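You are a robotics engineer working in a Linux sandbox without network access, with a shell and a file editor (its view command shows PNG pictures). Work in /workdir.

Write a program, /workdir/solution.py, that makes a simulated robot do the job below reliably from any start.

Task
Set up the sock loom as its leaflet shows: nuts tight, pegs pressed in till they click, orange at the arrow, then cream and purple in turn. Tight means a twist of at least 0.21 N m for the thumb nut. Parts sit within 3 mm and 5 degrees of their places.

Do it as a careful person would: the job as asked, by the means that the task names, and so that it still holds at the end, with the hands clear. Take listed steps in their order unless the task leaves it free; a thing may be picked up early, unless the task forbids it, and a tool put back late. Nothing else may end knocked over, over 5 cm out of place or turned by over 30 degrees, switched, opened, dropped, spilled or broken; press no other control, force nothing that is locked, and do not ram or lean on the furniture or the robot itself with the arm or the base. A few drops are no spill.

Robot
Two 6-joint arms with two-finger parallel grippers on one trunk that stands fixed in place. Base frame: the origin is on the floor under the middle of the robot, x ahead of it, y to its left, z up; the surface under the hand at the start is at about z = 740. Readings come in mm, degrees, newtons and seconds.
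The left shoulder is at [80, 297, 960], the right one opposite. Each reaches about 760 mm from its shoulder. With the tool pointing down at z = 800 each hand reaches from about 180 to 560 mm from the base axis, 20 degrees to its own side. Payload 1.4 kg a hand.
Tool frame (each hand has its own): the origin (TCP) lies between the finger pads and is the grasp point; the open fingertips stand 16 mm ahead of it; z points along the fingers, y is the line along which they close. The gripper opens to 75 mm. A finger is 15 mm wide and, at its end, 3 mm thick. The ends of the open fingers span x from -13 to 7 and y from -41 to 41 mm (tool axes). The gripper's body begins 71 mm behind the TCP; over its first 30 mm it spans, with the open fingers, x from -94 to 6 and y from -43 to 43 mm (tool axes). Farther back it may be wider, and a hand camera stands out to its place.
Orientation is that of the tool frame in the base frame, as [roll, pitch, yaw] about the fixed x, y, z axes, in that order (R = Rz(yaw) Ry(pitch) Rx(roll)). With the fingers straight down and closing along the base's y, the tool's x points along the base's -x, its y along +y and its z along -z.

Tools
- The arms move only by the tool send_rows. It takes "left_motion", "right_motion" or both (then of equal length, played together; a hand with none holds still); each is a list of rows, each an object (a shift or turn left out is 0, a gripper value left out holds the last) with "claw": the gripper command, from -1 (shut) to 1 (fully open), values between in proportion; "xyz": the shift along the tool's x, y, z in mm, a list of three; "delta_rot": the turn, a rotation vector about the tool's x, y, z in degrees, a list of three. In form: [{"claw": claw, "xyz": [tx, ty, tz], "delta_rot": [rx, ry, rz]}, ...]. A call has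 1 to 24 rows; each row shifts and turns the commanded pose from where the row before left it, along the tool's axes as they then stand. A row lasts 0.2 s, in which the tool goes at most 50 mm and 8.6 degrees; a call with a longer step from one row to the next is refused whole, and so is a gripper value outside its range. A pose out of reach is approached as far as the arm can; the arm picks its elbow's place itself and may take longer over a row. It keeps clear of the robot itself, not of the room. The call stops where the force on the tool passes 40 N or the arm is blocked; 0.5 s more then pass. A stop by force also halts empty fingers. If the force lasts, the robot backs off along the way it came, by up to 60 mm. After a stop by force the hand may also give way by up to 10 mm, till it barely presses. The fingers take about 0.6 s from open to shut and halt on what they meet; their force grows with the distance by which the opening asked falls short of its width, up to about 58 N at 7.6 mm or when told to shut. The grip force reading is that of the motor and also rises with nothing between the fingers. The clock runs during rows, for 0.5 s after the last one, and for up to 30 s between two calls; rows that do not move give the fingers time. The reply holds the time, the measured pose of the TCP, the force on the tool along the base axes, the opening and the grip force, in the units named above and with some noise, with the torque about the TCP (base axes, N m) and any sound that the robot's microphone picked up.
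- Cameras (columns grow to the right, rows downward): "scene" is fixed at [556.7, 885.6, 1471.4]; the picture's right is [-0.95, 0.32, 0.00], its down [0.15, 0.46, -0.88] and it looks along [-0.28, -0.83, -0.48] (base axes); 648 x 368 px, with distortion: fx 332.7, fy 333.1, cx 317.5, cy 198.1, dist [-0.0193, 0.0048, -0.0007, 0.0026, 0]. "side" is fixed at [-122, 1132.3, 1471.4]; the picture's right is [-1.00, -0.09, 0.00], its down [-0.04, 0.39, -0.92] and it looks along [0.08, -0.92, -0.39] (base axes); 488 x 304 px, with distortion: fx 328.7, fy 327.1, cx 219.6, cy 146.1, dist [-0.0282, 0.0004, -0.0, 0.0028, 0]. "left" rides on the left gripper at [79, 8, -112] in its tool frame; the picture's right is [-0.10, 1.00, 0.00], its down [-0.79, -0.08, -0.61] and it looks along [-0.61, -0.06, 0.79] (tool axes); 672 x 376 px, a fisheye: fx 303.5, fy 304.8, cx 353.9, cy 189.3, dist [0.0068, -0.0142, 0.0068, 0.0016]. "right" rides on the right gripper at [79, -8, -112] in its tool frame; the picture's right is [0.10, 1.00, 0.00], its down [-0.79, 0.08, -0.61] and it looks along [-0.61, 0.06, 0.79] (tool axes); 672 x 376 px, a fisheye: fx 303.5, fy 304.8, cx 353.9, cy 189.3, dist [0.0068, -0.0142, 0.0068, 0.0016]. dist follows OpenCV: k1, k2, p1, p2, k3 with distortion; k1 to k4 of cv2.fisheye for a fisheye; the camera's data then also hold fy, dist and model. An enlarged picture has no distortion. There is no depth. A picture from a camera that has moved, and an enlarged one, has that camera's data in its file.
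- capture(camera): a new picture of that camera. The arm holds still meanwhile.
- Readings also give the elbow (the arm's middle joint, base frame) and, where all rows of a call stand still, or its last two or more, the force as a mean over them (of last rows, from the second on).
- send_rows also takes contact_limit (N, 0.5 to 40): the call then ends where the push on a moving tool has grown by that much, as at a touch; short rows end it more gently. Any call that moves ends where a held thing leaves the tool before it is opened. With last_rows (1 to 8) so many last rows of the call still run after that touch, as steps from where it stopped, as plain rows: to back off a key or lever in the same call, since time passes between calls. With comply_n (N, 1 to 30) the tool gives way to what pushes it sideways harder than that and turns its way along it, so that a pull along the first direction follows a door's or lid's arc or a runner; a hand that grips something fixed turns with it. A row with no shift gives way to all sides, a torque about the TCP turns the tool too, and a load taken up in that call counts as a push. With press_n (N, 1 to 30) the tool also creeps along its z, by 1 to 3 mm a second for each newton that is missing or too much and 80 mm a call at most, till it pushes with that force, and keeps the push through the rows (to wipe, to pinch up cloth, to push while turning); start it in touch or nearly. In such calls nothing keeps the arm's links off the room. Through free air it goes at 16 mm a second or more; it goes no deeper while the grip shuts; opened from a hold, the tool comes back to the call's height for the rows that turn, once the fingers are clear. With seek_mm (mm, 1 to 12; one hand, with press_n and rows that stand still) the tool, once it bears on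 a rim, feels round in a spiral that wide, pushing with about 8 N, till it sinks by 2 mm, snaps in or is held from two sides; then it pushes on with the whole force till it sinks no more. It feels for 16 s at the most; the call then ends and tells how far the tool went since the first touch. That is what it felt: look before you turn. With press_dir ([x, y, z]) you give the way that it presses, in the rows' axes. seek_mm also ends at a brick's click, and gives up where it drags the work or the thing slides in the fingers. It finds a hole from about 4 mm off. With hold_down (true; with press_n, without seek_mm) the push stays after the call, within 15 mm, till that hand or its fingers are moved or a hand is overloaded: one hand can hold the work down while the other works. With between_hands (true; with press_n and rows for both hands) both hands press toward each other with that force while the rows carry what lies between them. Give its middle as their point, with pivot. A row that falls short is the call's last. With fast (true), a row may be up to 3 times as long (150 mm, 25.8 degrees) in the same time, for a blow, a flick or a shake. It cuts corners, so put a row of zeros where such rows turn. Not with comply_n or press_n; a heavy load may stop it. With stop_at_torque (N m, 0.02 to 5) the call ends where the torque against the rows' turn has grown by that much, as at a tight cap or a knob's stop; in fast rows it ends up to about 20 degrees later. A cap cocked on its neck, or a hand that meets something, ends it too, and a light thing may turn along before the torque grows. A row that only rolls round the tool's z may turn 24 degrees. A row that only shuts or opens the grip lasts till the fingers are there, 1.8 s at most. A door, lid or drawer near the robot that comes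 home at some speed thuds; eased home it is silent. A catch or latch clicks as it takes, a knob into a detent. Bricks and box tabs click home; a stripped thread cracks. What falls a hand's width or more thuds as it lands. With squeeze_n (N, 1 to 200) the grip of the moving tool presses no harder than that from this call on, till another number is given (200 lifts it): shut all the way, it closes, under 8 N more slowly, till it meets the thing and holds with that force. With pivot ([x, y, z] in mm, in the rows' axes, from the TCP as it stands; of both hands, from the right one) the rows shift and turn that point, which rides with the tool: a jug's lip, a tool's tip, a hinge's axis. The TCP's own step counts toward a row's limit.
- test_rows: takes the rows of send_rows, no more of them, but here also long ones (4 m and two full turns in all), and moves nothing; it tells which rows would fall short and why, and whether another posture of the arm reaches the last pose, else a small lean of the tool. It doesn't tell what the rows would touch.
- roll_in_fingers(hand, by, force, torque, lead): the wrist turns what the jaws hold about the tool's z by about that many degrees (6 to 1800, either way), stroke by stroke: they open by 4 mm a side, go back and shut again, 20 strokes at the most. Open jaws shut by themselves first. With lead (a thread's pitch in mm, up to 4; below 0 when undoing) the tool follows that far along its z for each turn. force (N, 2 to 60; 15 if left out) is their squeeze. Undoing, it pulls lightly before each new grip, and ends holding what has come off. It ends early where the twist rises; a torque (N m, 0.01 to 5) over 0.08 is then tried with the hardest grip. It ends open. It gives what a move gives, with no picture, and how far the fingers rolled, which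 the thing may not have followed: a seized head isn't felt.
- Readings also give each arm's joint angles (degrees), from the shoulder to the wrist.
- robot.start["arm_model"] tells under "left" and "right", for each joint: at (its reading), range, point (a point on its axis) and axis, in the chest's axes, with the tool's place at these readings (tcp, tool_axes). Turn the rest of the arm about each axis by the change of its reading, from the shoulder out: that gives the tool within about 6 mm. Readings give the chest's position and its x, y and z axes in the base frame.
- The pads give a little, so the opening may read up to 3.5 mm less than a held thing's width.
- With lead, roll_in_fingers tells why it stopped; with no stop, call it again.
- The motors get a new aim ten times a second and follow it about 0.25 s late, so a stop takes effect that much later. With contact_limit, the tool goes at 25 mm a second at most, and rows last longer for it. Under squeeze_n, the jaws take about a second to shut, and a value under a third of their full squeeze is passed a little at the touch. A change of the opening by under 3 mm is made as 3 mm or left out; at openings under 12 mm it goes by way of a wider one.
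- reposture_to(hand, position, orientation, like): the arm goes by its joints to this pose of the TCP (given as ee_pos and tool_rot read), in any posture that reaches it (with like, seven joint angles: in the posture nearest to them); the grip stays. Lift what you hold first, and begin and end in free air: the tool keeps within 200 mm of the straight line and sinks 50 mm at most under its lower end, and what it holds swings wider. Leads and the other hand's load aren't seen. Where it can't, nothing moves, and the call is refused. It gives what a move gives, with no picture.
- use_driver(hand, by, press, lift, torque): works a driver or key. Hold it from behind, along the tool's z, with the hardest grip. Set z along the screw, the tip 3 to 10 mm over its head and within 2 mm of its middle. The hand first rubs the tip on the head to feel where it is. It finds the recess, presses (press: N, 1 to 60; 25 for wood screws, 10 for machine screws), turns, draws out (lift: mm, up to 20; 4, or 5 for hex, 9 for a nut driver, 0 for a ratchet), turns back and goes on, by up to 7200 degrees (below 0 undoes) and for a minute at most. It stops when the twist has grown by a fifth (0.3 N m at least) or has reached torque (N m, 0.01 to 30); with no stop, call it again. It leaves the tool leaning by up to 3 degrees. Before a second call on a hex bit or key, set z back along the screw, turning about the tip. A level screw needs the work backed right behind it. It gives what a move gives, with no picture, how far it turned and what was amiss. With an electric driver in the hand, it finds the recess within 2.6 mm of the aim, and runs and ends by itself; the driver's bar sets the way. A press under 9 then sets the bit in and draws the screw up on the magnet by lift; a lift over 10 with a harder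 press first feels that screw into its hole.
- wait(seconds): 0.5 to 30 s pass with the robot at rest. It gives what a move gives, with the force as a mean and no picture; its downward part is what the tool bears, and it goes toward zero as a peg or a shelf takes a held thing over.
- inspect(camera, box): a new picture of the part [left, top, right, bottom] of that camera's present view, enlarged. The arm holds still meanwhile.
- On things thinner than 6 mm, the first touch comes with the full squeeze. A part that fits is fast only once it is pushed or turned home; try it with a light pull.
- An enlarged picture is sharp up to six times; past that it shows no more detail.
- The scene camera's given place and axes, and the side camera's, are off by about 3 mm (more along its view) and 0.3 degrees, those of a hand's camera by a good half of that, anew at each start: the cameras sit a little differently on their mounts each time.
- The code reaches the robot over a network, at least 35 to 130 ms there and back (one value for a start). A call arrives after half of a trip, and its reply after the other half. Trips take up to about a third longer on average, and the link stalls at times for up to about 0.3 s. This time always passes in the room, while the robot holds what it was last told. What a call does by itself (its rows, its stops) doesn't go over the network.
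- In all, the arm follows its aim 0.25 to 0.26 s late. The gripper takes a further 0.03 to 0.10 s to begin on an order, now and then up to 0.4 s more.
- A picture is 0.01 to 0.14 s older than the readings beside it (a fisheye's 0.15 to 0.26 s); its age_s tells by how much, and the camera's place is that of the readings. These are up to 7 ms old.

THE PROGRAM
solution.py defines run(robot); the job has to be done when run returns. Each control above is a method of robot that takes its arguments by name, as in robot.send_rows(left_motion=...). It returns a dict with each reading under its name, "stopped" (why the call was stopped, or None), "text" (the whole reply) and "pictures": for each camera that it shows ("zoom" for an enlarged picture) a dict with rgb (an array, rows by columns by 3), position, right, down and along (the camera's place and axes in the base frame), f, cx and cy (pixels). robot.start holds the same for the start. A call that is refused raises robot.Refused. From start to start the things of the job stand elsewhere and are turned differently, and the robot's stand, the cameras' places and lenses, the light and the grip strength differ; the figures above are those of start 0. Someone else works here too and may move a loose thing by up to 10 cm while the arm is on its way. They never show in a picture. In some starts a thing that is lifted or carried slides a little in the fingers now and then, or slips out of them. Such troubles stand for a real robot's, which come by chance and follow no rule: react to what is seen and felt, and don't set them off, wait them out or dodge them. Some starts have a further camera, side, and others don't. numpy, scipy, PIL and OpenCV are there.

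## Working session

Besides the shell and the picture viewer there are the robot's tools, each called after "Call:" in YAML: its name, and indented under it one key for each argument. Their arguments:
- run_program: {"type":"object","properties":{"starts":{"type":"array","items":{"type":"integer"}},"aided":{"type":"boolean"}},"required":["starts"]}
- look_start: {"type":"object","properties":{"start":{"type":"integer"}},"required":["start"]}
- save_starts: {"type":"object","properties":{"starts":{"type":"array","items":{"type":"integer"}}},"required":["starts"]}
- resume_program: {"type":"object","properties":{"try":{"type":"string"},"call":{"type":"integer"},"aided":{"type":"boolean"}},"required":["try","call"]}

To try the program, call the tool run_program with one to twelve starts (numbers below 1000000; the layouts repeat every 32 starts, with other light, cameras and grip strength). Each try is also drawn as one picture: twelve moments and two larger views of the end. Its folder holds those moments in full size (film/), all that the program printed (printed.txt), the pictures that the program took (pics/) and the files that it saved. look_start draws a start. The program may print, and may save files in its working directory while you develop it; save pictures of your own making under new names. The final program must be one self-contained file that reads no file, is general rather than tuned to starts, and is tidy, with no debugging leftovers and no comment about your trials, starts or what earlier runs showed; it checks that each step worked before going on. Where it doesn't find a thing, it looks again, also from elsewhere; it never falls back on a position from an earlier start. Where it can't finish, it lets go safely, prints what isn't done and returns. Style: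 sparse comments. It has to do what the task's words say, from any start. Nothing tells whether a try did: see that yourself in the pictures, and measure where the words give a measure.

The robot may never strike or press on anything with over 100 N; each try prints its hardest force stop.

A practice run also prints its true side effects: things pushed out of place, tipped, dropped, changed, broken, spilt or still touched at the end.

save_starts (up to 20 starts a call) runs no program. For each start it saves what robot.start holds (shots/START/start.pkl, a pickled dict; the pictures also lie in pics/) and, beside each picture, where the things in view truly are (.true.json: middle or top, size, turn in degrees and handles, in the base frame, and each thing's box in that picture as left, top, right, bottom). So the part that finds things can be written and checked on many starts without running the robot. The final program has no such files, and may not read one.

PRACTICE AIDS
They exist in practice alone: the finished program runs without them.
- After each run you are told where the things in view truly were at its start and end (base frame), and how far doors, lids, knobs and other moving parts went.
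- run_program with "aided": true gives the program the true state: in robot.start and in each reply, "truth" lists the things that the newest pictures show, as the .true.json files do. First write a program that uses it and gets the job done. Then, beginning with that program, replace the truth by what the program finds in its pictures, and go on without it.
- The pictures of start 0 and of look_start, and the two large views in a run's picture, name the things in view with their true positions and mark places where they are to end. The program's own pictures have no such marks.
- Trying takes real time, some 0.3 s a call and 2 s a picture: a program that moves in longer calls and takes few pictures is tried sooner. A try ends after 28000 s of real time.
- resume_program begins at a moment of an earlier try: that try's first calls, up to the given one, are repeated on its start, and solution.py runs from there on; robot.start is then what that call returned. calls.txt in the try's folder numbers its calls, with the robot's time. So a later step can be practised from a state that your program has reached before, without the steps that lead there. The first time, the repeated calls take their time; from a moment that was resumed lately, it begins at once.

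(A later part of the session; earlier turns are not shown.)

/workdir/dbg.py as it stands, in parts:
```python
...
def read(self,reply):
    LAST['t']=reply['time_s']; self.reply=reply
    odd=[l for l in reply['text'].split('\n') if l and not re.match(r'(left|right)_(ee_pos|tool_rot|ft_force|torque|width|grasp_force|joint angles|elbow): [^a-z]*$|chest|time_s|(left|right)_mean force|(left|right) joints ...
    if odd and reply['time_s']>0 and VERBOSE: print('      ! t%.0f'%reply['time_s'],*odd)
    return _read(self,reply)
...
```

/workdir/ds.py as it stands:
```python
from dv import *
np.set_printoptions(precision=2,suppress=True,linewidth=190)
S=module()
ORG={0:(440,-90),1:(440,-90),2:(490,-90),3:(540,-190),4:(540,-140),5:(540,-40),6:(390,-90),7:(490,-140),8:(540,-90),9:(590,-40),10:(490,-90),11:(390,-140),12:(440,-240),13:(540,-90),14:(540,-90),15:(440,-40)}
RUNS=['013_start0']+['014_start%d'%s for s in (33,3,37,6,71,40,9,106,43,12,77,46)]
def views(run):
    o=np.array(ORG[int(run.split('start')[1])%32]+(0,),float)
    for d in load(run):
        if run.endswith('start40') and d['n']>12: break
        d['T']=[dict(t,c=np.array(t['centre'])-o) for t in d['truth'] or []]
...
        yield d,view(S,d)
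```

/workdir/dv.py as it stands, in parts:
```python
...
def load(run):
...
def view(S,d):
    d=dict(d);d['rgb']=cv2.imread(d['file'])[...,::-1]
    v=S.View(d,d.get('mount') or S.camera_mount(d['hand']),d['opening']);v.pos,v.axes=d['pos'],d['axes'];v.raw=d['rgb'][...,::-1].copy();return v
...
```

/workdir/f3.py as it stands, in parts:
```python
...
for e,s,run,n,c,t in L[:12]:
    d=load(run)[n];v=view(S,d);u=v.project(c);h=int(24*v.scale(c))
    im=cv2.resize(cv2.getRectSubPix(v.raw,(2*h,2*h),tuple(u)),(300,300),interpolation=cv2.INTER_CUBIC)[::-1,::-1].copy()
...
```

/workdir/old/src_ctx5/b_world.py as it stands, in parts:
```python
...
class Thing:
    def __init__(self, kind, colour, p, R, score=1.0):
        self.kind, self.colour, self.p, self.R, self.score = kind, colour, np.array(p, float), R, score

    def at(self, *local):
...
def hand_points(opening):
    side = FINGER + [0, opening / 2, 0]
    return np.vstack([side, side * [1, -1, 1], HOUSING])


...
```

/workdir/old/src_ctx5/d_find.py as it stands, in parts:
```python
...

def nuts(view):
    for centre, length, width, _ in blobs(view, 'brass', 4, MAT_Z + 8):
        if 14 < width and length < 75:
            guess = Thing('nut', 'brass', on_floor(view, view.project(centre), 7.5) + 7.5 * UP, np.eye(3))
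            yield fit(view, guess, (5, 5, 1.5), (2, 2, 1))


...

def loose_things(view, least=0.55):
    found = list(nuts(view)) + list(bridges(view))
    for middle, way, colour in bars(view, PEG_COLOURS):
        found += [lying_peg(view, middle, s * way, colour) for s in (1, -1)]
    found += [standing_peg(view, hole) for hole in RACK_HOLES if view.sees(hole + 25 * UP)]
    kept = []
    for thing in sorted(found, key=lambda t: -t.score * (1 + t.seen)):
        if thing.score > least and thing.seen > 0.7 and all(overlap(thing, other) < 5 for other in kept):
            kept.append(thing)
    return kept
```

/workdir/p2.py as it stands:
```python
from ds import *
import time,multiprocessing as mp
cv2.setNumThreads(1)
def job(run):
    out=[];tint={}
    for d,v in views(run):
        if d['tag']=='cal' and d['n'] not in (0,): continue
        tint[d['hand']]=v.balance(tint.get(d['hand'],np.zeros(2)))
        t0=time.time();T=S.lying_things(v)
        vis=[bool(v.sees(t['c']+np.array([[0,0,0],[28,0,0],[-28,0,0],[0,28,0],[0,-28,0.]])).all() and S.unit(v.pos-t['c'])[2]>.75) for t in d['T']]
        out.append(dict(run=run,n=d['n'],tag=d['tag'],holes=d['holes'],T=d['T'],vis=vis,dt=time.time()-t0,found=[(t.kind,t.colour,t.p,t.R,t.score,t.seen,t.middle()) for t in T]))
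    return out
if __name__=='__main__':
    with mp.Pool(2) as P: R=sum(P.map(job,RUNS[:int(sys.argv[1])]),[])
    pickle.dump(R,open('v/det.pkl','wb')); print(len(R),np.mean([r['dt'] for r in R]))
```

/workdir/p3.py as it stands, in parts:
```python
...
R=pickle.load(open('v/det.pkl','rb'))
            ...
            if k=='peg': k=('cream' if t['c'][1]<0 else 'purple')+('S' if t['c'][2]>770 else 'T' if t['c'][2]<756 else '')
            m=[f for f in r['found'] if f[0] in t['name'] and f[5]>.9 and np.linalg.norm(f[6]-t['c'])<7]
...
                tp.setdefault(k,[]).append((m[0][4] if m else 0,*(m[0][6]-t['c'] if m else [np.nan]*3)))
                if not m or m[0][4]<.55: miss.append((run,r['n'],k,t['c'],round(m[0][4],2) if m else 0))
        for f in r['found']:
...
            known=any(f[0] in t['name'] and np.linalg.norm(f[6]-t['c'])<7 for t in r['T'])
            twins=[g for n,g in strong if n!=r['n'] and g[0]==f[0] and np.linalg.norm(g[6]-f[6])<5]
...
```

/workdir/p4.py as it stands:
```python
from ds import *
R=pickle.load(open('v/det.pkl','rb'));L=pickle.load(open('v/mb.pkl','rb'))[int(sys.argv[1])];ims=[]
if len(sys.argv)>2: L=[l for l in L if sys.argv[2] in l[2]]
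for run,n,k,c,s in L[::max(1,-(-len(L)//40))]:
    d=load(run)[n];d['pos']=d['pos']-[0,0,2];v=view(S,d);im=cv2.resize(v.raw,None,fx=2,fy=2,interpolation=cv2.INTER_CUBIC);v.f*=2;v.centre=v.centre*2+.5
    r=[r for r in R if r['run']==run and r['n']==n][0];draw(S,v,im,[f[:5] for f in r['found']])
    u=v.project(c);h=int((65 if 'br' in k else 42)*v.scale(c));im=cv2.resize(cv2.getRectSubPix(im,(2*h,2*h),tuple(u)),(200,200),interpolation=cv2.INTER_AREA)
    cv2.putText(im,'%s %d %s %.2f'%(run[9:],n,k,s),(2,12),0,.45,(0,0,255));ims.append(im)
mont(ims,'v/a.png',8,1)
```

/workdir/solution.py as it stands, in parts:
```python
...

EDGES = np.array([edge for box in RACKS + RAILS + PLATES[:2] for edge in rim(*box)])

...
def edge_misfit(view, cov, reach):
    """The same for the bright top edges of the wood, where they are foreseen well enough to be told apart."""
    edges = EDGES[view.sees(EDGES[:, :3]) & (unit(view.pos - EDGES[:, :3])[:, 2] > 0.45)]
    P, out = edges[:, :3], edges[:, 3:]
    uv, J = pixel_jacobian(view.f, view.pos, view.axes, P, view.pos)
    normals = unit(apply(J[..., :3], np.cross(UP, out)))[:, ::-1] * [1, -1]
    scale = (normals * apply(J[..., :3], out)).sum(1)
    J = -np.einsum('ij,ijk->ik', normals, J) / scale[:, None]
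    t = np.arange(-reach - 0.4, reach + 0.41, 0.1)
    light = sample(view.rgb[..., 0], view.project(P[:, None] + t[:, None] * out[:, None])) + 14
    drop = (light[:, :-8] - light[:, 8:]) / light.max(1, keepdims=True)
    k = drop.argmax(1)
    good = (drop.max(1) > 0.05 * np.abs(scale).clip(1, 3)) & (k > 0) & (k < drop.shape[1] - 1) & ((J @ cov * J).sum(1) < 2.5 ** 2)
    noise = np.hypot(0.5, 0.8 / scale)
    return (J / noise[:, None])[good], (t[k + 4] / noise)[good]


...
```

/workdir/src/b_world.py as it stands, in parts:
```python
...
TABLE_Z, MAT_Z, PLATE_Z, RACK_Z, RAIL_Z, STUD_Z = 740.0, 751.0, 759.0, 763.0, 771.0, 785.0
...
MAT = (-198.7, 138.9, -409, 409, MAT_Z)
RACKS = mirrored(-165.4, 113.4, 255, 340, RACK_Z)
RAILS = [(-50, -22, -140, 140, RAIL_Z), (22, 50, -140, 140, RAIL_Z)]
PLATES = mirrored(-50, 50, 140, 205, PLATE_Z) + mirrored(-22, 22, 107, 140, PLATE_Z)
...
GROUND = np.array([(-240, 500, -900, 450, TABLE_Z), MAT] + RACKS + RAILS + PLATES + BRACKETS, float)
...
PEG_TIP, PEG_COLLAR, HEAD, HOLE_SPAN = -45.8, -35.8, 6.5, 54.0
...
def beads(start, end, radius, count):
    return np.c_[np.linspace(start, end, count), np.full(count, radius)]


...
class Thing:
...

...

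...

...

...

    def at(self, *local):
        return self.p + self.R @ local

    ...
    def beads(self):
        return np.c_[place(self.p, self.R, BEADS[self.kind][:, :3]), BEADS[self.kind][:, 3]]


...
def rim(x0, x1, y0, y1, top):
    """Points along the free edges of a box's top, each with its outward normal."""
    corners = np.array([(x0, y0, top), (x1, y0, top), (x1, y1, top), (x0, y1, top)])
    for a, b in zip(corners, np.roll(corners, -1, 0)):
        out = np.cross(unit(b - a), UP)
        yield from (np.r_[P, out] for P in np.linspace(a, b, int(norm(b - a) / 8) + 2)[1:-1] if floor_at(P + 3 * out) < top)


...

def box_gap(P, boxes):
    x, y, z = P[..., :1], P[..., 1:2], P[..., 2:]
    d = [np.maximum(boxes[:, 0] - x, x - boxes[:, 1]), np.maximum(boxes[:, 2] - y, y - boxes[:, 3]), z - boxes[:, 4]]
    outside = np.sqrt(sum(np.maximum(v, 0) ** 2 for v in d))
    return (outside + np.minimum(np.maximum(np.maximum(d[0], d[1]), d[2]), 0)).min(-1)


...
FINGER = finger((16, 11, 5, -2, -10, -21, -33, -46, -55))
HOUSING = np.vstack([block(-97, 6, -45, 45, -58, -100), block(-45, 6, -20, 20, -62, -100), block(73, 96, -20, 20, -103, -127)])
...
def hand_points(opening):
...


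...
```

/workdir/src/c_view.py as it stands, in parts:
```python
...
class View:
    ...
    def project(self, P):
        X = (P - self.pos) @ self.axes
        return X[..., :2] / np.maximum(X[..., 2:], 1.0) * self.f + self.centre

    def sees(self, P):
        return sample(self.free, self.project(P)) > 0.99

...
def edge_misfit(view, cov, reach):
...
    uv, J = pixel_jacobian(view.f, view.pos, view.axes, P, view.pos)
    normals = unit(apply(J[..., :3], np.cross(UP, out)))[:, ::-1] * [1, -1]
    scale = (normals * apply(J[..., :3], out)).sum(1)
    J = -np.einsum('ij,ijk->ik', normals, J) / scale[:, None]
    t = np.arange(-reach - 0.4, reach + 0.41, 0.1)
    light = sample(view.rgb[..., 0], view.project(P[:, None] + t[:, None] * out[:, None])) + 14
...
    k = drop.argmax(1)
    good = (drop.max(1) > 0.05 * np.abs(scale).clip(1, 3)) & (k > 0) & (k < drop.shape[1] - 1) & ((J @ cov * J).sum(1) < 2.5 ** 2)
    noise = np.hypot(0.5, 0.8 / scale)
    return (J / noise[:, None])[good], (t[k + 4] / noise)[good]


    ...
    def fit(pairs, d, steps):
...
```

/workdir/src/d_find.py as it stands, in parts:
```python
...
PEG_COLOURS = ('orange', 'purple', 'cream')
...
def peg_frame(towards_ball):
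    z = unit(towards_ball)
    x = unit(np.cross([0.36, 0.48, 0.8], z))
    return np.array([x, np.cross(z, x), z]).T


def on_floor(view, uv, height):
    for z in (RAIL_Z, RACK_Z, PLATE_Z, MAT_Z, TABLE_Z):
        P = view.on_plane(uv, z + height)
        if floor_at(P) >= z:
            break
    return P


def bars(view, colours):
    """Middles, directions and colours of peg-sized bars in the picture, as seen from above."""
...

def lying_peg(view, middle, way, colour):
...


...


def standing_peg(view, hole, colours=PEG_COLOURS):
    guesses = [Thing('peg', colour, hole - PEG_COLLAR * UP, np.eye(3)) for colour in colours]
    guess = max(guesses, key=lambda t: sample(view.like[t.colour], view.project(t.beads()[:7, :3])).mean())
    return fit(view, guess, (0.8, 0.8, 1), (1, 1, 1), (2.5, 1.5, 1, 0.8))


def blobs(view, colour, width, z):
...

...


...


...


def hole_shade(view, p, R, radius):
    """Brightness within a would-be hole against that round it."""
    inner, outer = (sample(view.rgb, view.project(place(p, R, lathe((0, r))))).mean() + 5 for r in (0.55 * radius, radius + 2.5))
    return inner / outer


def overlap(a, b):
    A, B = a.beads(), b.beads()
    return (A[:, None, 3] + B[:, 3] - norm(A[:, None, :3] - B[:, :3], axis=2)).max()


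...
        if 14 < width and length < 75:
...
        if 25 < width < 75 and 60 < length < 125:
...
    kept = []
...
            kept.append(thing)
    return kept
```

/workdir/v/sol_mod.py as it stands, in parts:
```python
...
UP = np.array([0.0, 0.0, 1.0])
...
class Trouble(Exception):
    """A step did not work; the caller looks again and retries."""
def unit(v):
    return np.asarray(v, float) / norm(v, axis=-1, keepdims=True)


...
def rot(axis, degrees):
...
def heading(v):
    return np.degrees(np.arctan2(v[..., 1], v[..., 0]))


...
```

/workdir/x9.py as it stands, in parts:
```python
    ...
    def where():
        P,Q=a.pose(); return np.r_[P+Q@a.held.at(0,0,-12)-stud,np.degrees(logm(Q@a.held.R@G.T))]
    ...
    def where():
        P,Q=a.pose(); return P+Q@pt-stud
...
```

Call:
run_program:
  starts: [0]
  aided: true

```text
start 0: the program ran to its end; ended at 617 s after 346 calls; force stops 0; side effects: none; picture: runs/023_start0/film.png
truly, at the start (base frame, mm): loom bridge middle [257.0, 87.0, 757.0], turned 77.0 degrees; loom bridge middle [305.0, -237.0, 757.0], turned -90.0 degrees; thumb nut middle [315.0, -50.0, 758.0], turned -90.0 degrees; thumb nut middle [299.0, -102.0, 758.0], turned 110.0 degrees; loom peg middle [375.0, 328.0, 754.0], turned 88.0 degrees; loom peg middle [421.0, -482.0, 758.0], turned 11.0 degrees; loom peg middle [309.0, 139.0, 758.0], turned -177.0 degrees; loom peg middle [290.0, -312.0, 758.0], turned 176.0 degrees; loom peg middle [340.0, 268.0, 758.0], turned 76.0 degrees; loom peg middle [310.0, -447.0, 758.0], turned -99.0 degrees; loom peg middle [352.0, 151.0, 758.0], turned 109.0 degrees; loom peg middle [338.0, -336.0, 758.0], turned -95.0 degrees; loom peg middle [431.0, 185.0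, 779.0], turned -90.0 degrees; loom peg middle [431.0, -365.0, 779.0], turned -90.0 degrees; loom peg middle [459.0, 291.0, 758.0], turned 96.0 degrees; loom peg middle [460.0, -458.0, 758.0], turned 142.0 degrees
truly, at the end (base frame, mm): loom bridge middle [257.0, 87.0, 757.0], turned 77.0 degrees; loom bridge middle [440.0, -244.0, 765.0], turned -90.0 degrees; thumb nut middle [315.0, -50.0, 758.0], turned -90.0 degrees; thumb nut middle [439.0, -263.0, 778.0], turned 58.0 degrees; loom peg middle [375.0, 329.0, 753.0], turned 94.0 degrees; loom peg middle [421.0, -481.0, 758.0], turned 11.0 degrees; loom peg middle [309.0, 139.0, 758.0], turned -177.0 degrees; loom peg middle [290.0, -312.0, 758.0], turned 176.0 degrees; loom peg middle [341.0, 268.0, 758.0], turned 76.0 degrees; loom peg middle [310.0, -447.0, 758.0], turned -99.0 degrees; loom peg middle [352.0, 151.0, 758.0], turned 109.0 degrees; loom peg middle [338.0, -336.0, 758.0], turned -95.0 degrees; loom peg middle [431.0, 185.0, 779.0], turned -90.0 degrees; loom peg middle [431.0, -365.0, 779.0], turned -90.0 degrees; loom peg middle [459.0, 291.0, 758.0], turned 96.0 degrees; loom peg middle [460.0, -458.0, 758.0], turned 142.0 degrees
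00
stroke 10 -100
   0.9 0.11;   1.0 0.08;   1.0 0.07;   0.9 0.07;   1.0 0.08;   0.6 0.08;   0.9 0.06;   0.7 0.11;   1.8 0.28;stroke 11 -100
  nut [-0.1  0.1  2.9] 0.87 view 27 0 37
   2.0 0.29;   1.6 0.23;   2.0 0.31;   1.0 0.19;   1.6 0.23;   2.5 0.41;stroke 12 -40
  nut [-0.4  0.2  2.5] 0.82 view 29 0 31
  y57 58.7 e 2.5 T 0.33;  y54 56.2 e 3.0 T 0.46;  y51 53.2 e 3.0 T 0.53;  y48 50.6 e 3.4 T 0.49;  y45 48.3 e 4.0 T 0.63;  y42 45.5 e 4.1 T 0.66;  y39 42.7 e 4.4 T 0.71;  y36 40.0 e 4.6 T 0.71;  y33 37.4 e 4.9 T 0.79;  y30 34.6 e 5.1 T 0.81;  y27 32.0 e 5.5 T 0.81;  y24 28.7 e 5.2 T 0.85;  y21 26.3 e 5.7 T 0.90;  y18 23.8 e 6.1 T 0.95;  y15 18.9 e 4.4 T 0.71;  y12 15.3 e 3.9 T 0.60;  y9 11.3 e 2.9 T 0.46;  y6 8.1 e 2.8 T 0.38;  y3 4.5 e 2.1 T 0.33;  y0 1.6 e 2.2 T 0.36;  y-3 -0.7 e 2.8 T 0.48;  y-6 -2.6 e 3.8 T 0.60;  y-9 -4.9 e 4.5 T 0.69;  y-12 -7.4 e 4.9 T 0.82;  y-15 -10.1 e 5.2 T 0.80;  y-18 -13.4 e 5.0 T 0.79;  y-21 -17.5 e 3.9 T 0.63;  y-24 -20.5 e 3.8 T 0.58;  y-27 -23.8 e 3.5 T 0.53;  y-30 -27.3 e 2.9 T 0.42;  y-33 -30.9 e 2.5 T 0.37;  y-36 -34.5 e 1.9 T 0.33;  y-39 -36.6 e 2.6 T 0.42;  y-42 -39.0 e 3.1 T 0.51;  y-45 -40.9 e 4.1 T 0.68;  y-48 -43.3 e 4.6 T 0.71;  y-51 -45.8 e 5.0 T 0.84;  y-54 -49.1 e 4.7 T 0.78;  y-57 -52.4 e 4.4 T 0.69;  y-60 -56.2 e 3.8 T 0.62;  y-63 -59.9 e 3.2 T 0.57;  y-66 -63.4 e 2.7 T 0.43;  y-69 -67.3 e 1.9 T 0.26;  y-72 -70.0 e 2.1 T 0.32;  y-75 -72.5 e 2.5 T 0.37;  y-78 -74.7 e 3.3 T 0.45;  y-81 -76.7 e 4.2 T 0.66;  y-84 -79.2 e 4.8 T 0.84;  y-87 -81.8 e 5.1 T 0.85;  y-90 -85.5 e 4.3 T 0.77;
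  nut [-0.2 -0.2  2.7] 0.83 view 31 0 42
short t617.4 [-185.   -92.3  801.7] F [ 3.2  1.4 -0.4] e [ 0.7 -0.8  0.7 -0.9  1.1 -0.5] w 42.3 0.0
time_s: 617.4
left_ee_pos: [303.8, 251.0, 1029.4]
left_tool_rot: [-179.1, 0.2, 179.6]
left_ft_force: [-0.1, -0.4, 0.6]
left_mean force: [-0.03, 0.07, 0.01]
left_torque: [-0.04, -0.01, -0.02]
left_width: 75.0
left_grasp_force: 0.0
left_joint angles: [9.2, 4.9, 0.0, 88.2, 86.6, 89.2, 8.8]
left_elbow: [102.0, 293.1, 1222.8]
right_ee_pos: [250.0, -166.6, 811.5]
right_tool_rot: [173.7, 27.4, 176.2]
right_ft_force: [3.2, 1.4, -0.4]
right_mean force: [3.35, 1.68, -0.95]
right_torque: [0.03, 0.1, -0.02]
right_width: 42.3
right_grasp_force: 0.0
right_joint angles: [37.8, -8.8, 0.0, 156.7, 7.0, 102.8, 37.2]
right_elbow: [44.1, -313.1, 1221.1]
right joints allow a turn about the tool's z of: [80.0, -90.0]
chest position: [0.0, -0.0, 960.0]
chest axes: [[1.0, 0.0, 0.0], [0.0, 1.0, 0.0], [0.0, 0.0, 1.0]]
```

```bash
cd /workdir
python3 - <<'EOF'
def sub(f,a,b):
    s=open(f).read(); assert s.count(a)==1,(f,a,s.count(a)); open(f,'w').write(s.replace(a,b))
B='src/b_world.py'
sub(B,"EDGES = np.array([edge for box in RACKS + RAILS + PLATES[:2] for edge in rim(*box)])","EDGES = np.array([edge for box in RACKS + RAILS + PLATES[:2] + [MAT] for edge in rim(*box)])")
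sub(B,'''    side = FINGER + [0, opening / 2, 0]
    return np.vstack([side, side * [1, -1, 1], HOUSING])''','''    sides = np.repeat([1, -1, 0], [len(FINGER), len(FINGER), len(HOUSING)])
    return np.vstack([FINGER, FINGER * [1, -1, 1], HOUSING]) + np.multiply.outer(opening, np.outer(sides, [0, 0.5, 0]))''')
sub(B,'''    def __init__(self, kind, colour, p, R, score=1.0):
        self.kind, self.colour, self.p, self.R, self.score = kind, colour, np.array(p, float), R, score
''','''    def __init__(self, kind, colour, p, R, score=1.0, seen=1.0, fixed=False):
        self.kind, self.colour, self.p, self.R = kind, colour, np.array(p, float), R
        self.score, self.seen, self.fixed = score, seen, fixed

    def moved(self, p, R):
        return Thing(self.kind, self.colour, p, R, self.score, self.seen)

    def carried(self, p, R):
        return self.moved(p + R @ self.p, R @ self.R)

    def within(self, p, R):
        return self.moved(R.T @ (self.p - p), R.T @ self.R)

    def standing(self):
        return self.kind == 'peg' and self.R[2, 2] > 0.8
''')
C='src/c_view.py'
sub(C,'''    """The same for the bright top edges of the wood, where they are foreseen well enough to be told apart."""
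    edges = EDGES[view.sees(EDGES[:, :3]) & (unit(view.pos - EDGES[:, :3])[:, 2] > 0.45)]
    P, out = edges[:, :3], edges[:, 3:]''','''    """The same for the top edges of the bright wood and the dark mat, where they are foreseen well enough."""
    P, out = EDGES[:, :3], EDGES[:, 3:]
    sight = unit(view.pos - P)
    useful = view.sees(P) & (sight[:, 2] > 0.45) & ((P[:, 2] > MAT_Z) | ((sight * out).sum(1) < -0.05))
    P, out = P[useful], out[useful]''')
sub(C,"drop = (light[:, :-8] - light[:, 8:]) / light.max(1, keepdims=True)","drop = (light[:, :-8] - light[:, 8:]) / light.max(1, keepdims=True) * np.where(P[:, 2:] > MAT_Z, 1, -1)")
D='src/d_find.py'
s=open(D).read()
a=s.index("def lying_peg"); b=s.index("def standing_peg")
s=s[:a]+'''def lying_peg(view, middle, way, colour):
    head, collar = on_floor(view, view.project(middle + 19 * way), HEAD), on_floor(view, view.project(middle - 15 * way), 7.5)
    return fit(view, Thing('peg', colour, head, peg_frame(head - collar)), (4, 4, 0.4), (1.5, 1.5, 10))


def tilted(view, level):
    """The thing as found lying level, unless it fits clearly better when propped up on something."""
    if not 0.25 < level.score < 0.85:
        return level
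    free = fit(view, level, (5, 5, 4), (14, 14, 8), (5, 3, 2, 1.2, 0.8))
    ray = (view.pos - free.middle()) / (view.pos - free.middle())[2]
    spheres = free.beads()
    free.p = free.p - ray * (box_gap(spheres[:, :3], GROUND) - spheres[:, 3] + 0.4).min()
    free = fit(view, free, (2, 2, 0.5), (6, 6, 4), (2, 1.2, 0.8))
    return free if free.score > level.score + 0.08 else level


'''+s[b:]
a=s.index("def nuts(view)"); b=s.index("def hole_shade")
s=s[:a]+'''def lying_nut(view, middle):
    return fit(view, Thing('nut', 'brass', on_floor(view, view.project(middle), 10) + 5 * UP, np.eye(3)), (5, 5, 0.4), (1, 1, 1))


def lying_bridge(view, middle, turn):
    guess = Thing('bridge', 'brown', on_floor(view, view.project(middle), 6) + rot('z', turn) @ [-20, 0, 6], rot('z', turn))
    found = tilted(view, fit(view, guess, (6, 6, 0.4), (1, 1, 8), (9, 6, 4, 2, 1.2, 0.8)))
    ways = [found, found.moved(found.at(40, 0, 0), found.R @ rot('z', 180))]
    return min(ways, key=lambda t: hole_shade(view, t.p, t.R, 3.8) + hole_shade(view, t.at(HOLE_SPAN, 0, 0), t.R, 4.2))


def lying_thing(view, kind, colour, middle, way):
    if kind == 'bridge':
        return lying_bridge(view, middle, heading(way))
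    if kind == 'nut':
        return tilted(view, lying_nut(view, middle))
    return max((tilted(view, lying_peg(view, middle, s * way, colour)) for s in (1, -1)), key=lambda t: t.score)


'''+s[b:]
a=s.index("def loose_things")
s=s[:a]+'''def lying_things(view, known=()):
    guesses = [(t.kind, t.colour, t.middle(), t.R[:, 2 if t.kind == 'peg' else 0]) for t in known]
    guesses += [('peg', colour, middle, way) for middle, way, colour in bars(view, PEG_COLOURS)]
    for middle, length, width, _ in blobs(view, 'brass', 4, MAT_Z + 8):
        if 14 < width and length < 75:
            guesses.append(('nut', 'brass', middle, UP))
    for middle, length, width, turn in blobs(view, 'brown', 12, MAT_Z + 8):
        if 25 < width < 75 and 60 < length < 125:
            guesses.append(('bridge', 'brown', middle, rot('z', turn)[:, 0]))
    kept = []
    for thing in sorted((lying_thing(view, *guess) for guess in guesses), key=lambda t: -t.score * (1 + t.seen)):
        if thing.score > 0.3 and thing.seen > 0.7 and all(overlap(thing, other) < 5 for other in kept):
            kept.append(thing)
    return kept
'''
open(D,'w').write(s)
sub('ds.py',"        yield d,view(S,d)","        d['pos']=d['pos']-[0,0,2]\n        yield d,view(S,d)")
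sub('p2.py',"T=S.loose_things(v,0.3)","T=S.lying_things(v)")
sub('p3.py',"            if vis:","            if vis and k[-1]!='S':")
sub('p3.py',"r['found'] if f[0] in t['name'] and","r['found'] if f[0] in t['name'] and f[5]>.9 and")
sub('p3.py',"        for f in r['found']:\n            known","        for f in r['found']:\n            if f[5]<.92: continue\n            known")
sub('p4.py',"d=load(run)[n];v","d=load(run)[n];d['pos']=d['pos']-[0,0,2];v")
EOF
time python3 p2.py 13 && python3 p3.py
```

```text
315 1.475062542869931
purple   245 score pct [0.36 0.56 0.6  0.64 0.73 0.83] err [ 0.19  0.03 -0.31] [0.58 0.65 0.71]
purpleT  27 score pct [0.52 0.61 0.63 0.67 0.72 0.84] err [-0.01  0.29 -0.79] [1.   0.7  0.55]
bridge   90 score pct [0.   0.   0.   0.66 0.84 0.95] err [ 0.07  0.01 -0.51] [1.03 0.66 1.37]
nut      102 score pct [0.61 0.67 0.7  0.78 0.88 0.96] err [0.18 0.1  1.33] [0.46 0.73 0.6 ]
cream    214 score pct [0.6  0.67 0.75 0.81 0.85 0.9 ] err [-0.03 -0.12 -0.17] [0.89 0.67 0.57]
creamT   25 score pct [0.41 0.44 0.53 0.65 0.73 0.86] err [-0.35 -0.98 -0.49] [1.27 1.63 1.19]
false purple 38 [0.78 0.77 0.76 0.67 0.66 0.66 0.65 0.65 0.64 0.63]
false cream 688 [0.82 0.77 0.65 0.63 0.62 0.62 0.61 0.6  0.6  0.59]
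false orange 3 [0.58 0.4  0.33]
40 94
real	4m8.692s
user	7m51.094s
sys	0m4.857s
```

```bash
cd /workdir && python3 p4.py 0 && cp v/a.png v/b.png && python3 - <<'EOF'
import pickle
m,b=pickle.load(open('/workdir/v/mb.pkl','rb'))
b=[x for x in b if x[4]>=.57]; print(len(b)); pickle.dump((m,b),open('/workdir/v/mb.pkl','wb'))
EOF
python3 p4.py 1
```

```text
29
```

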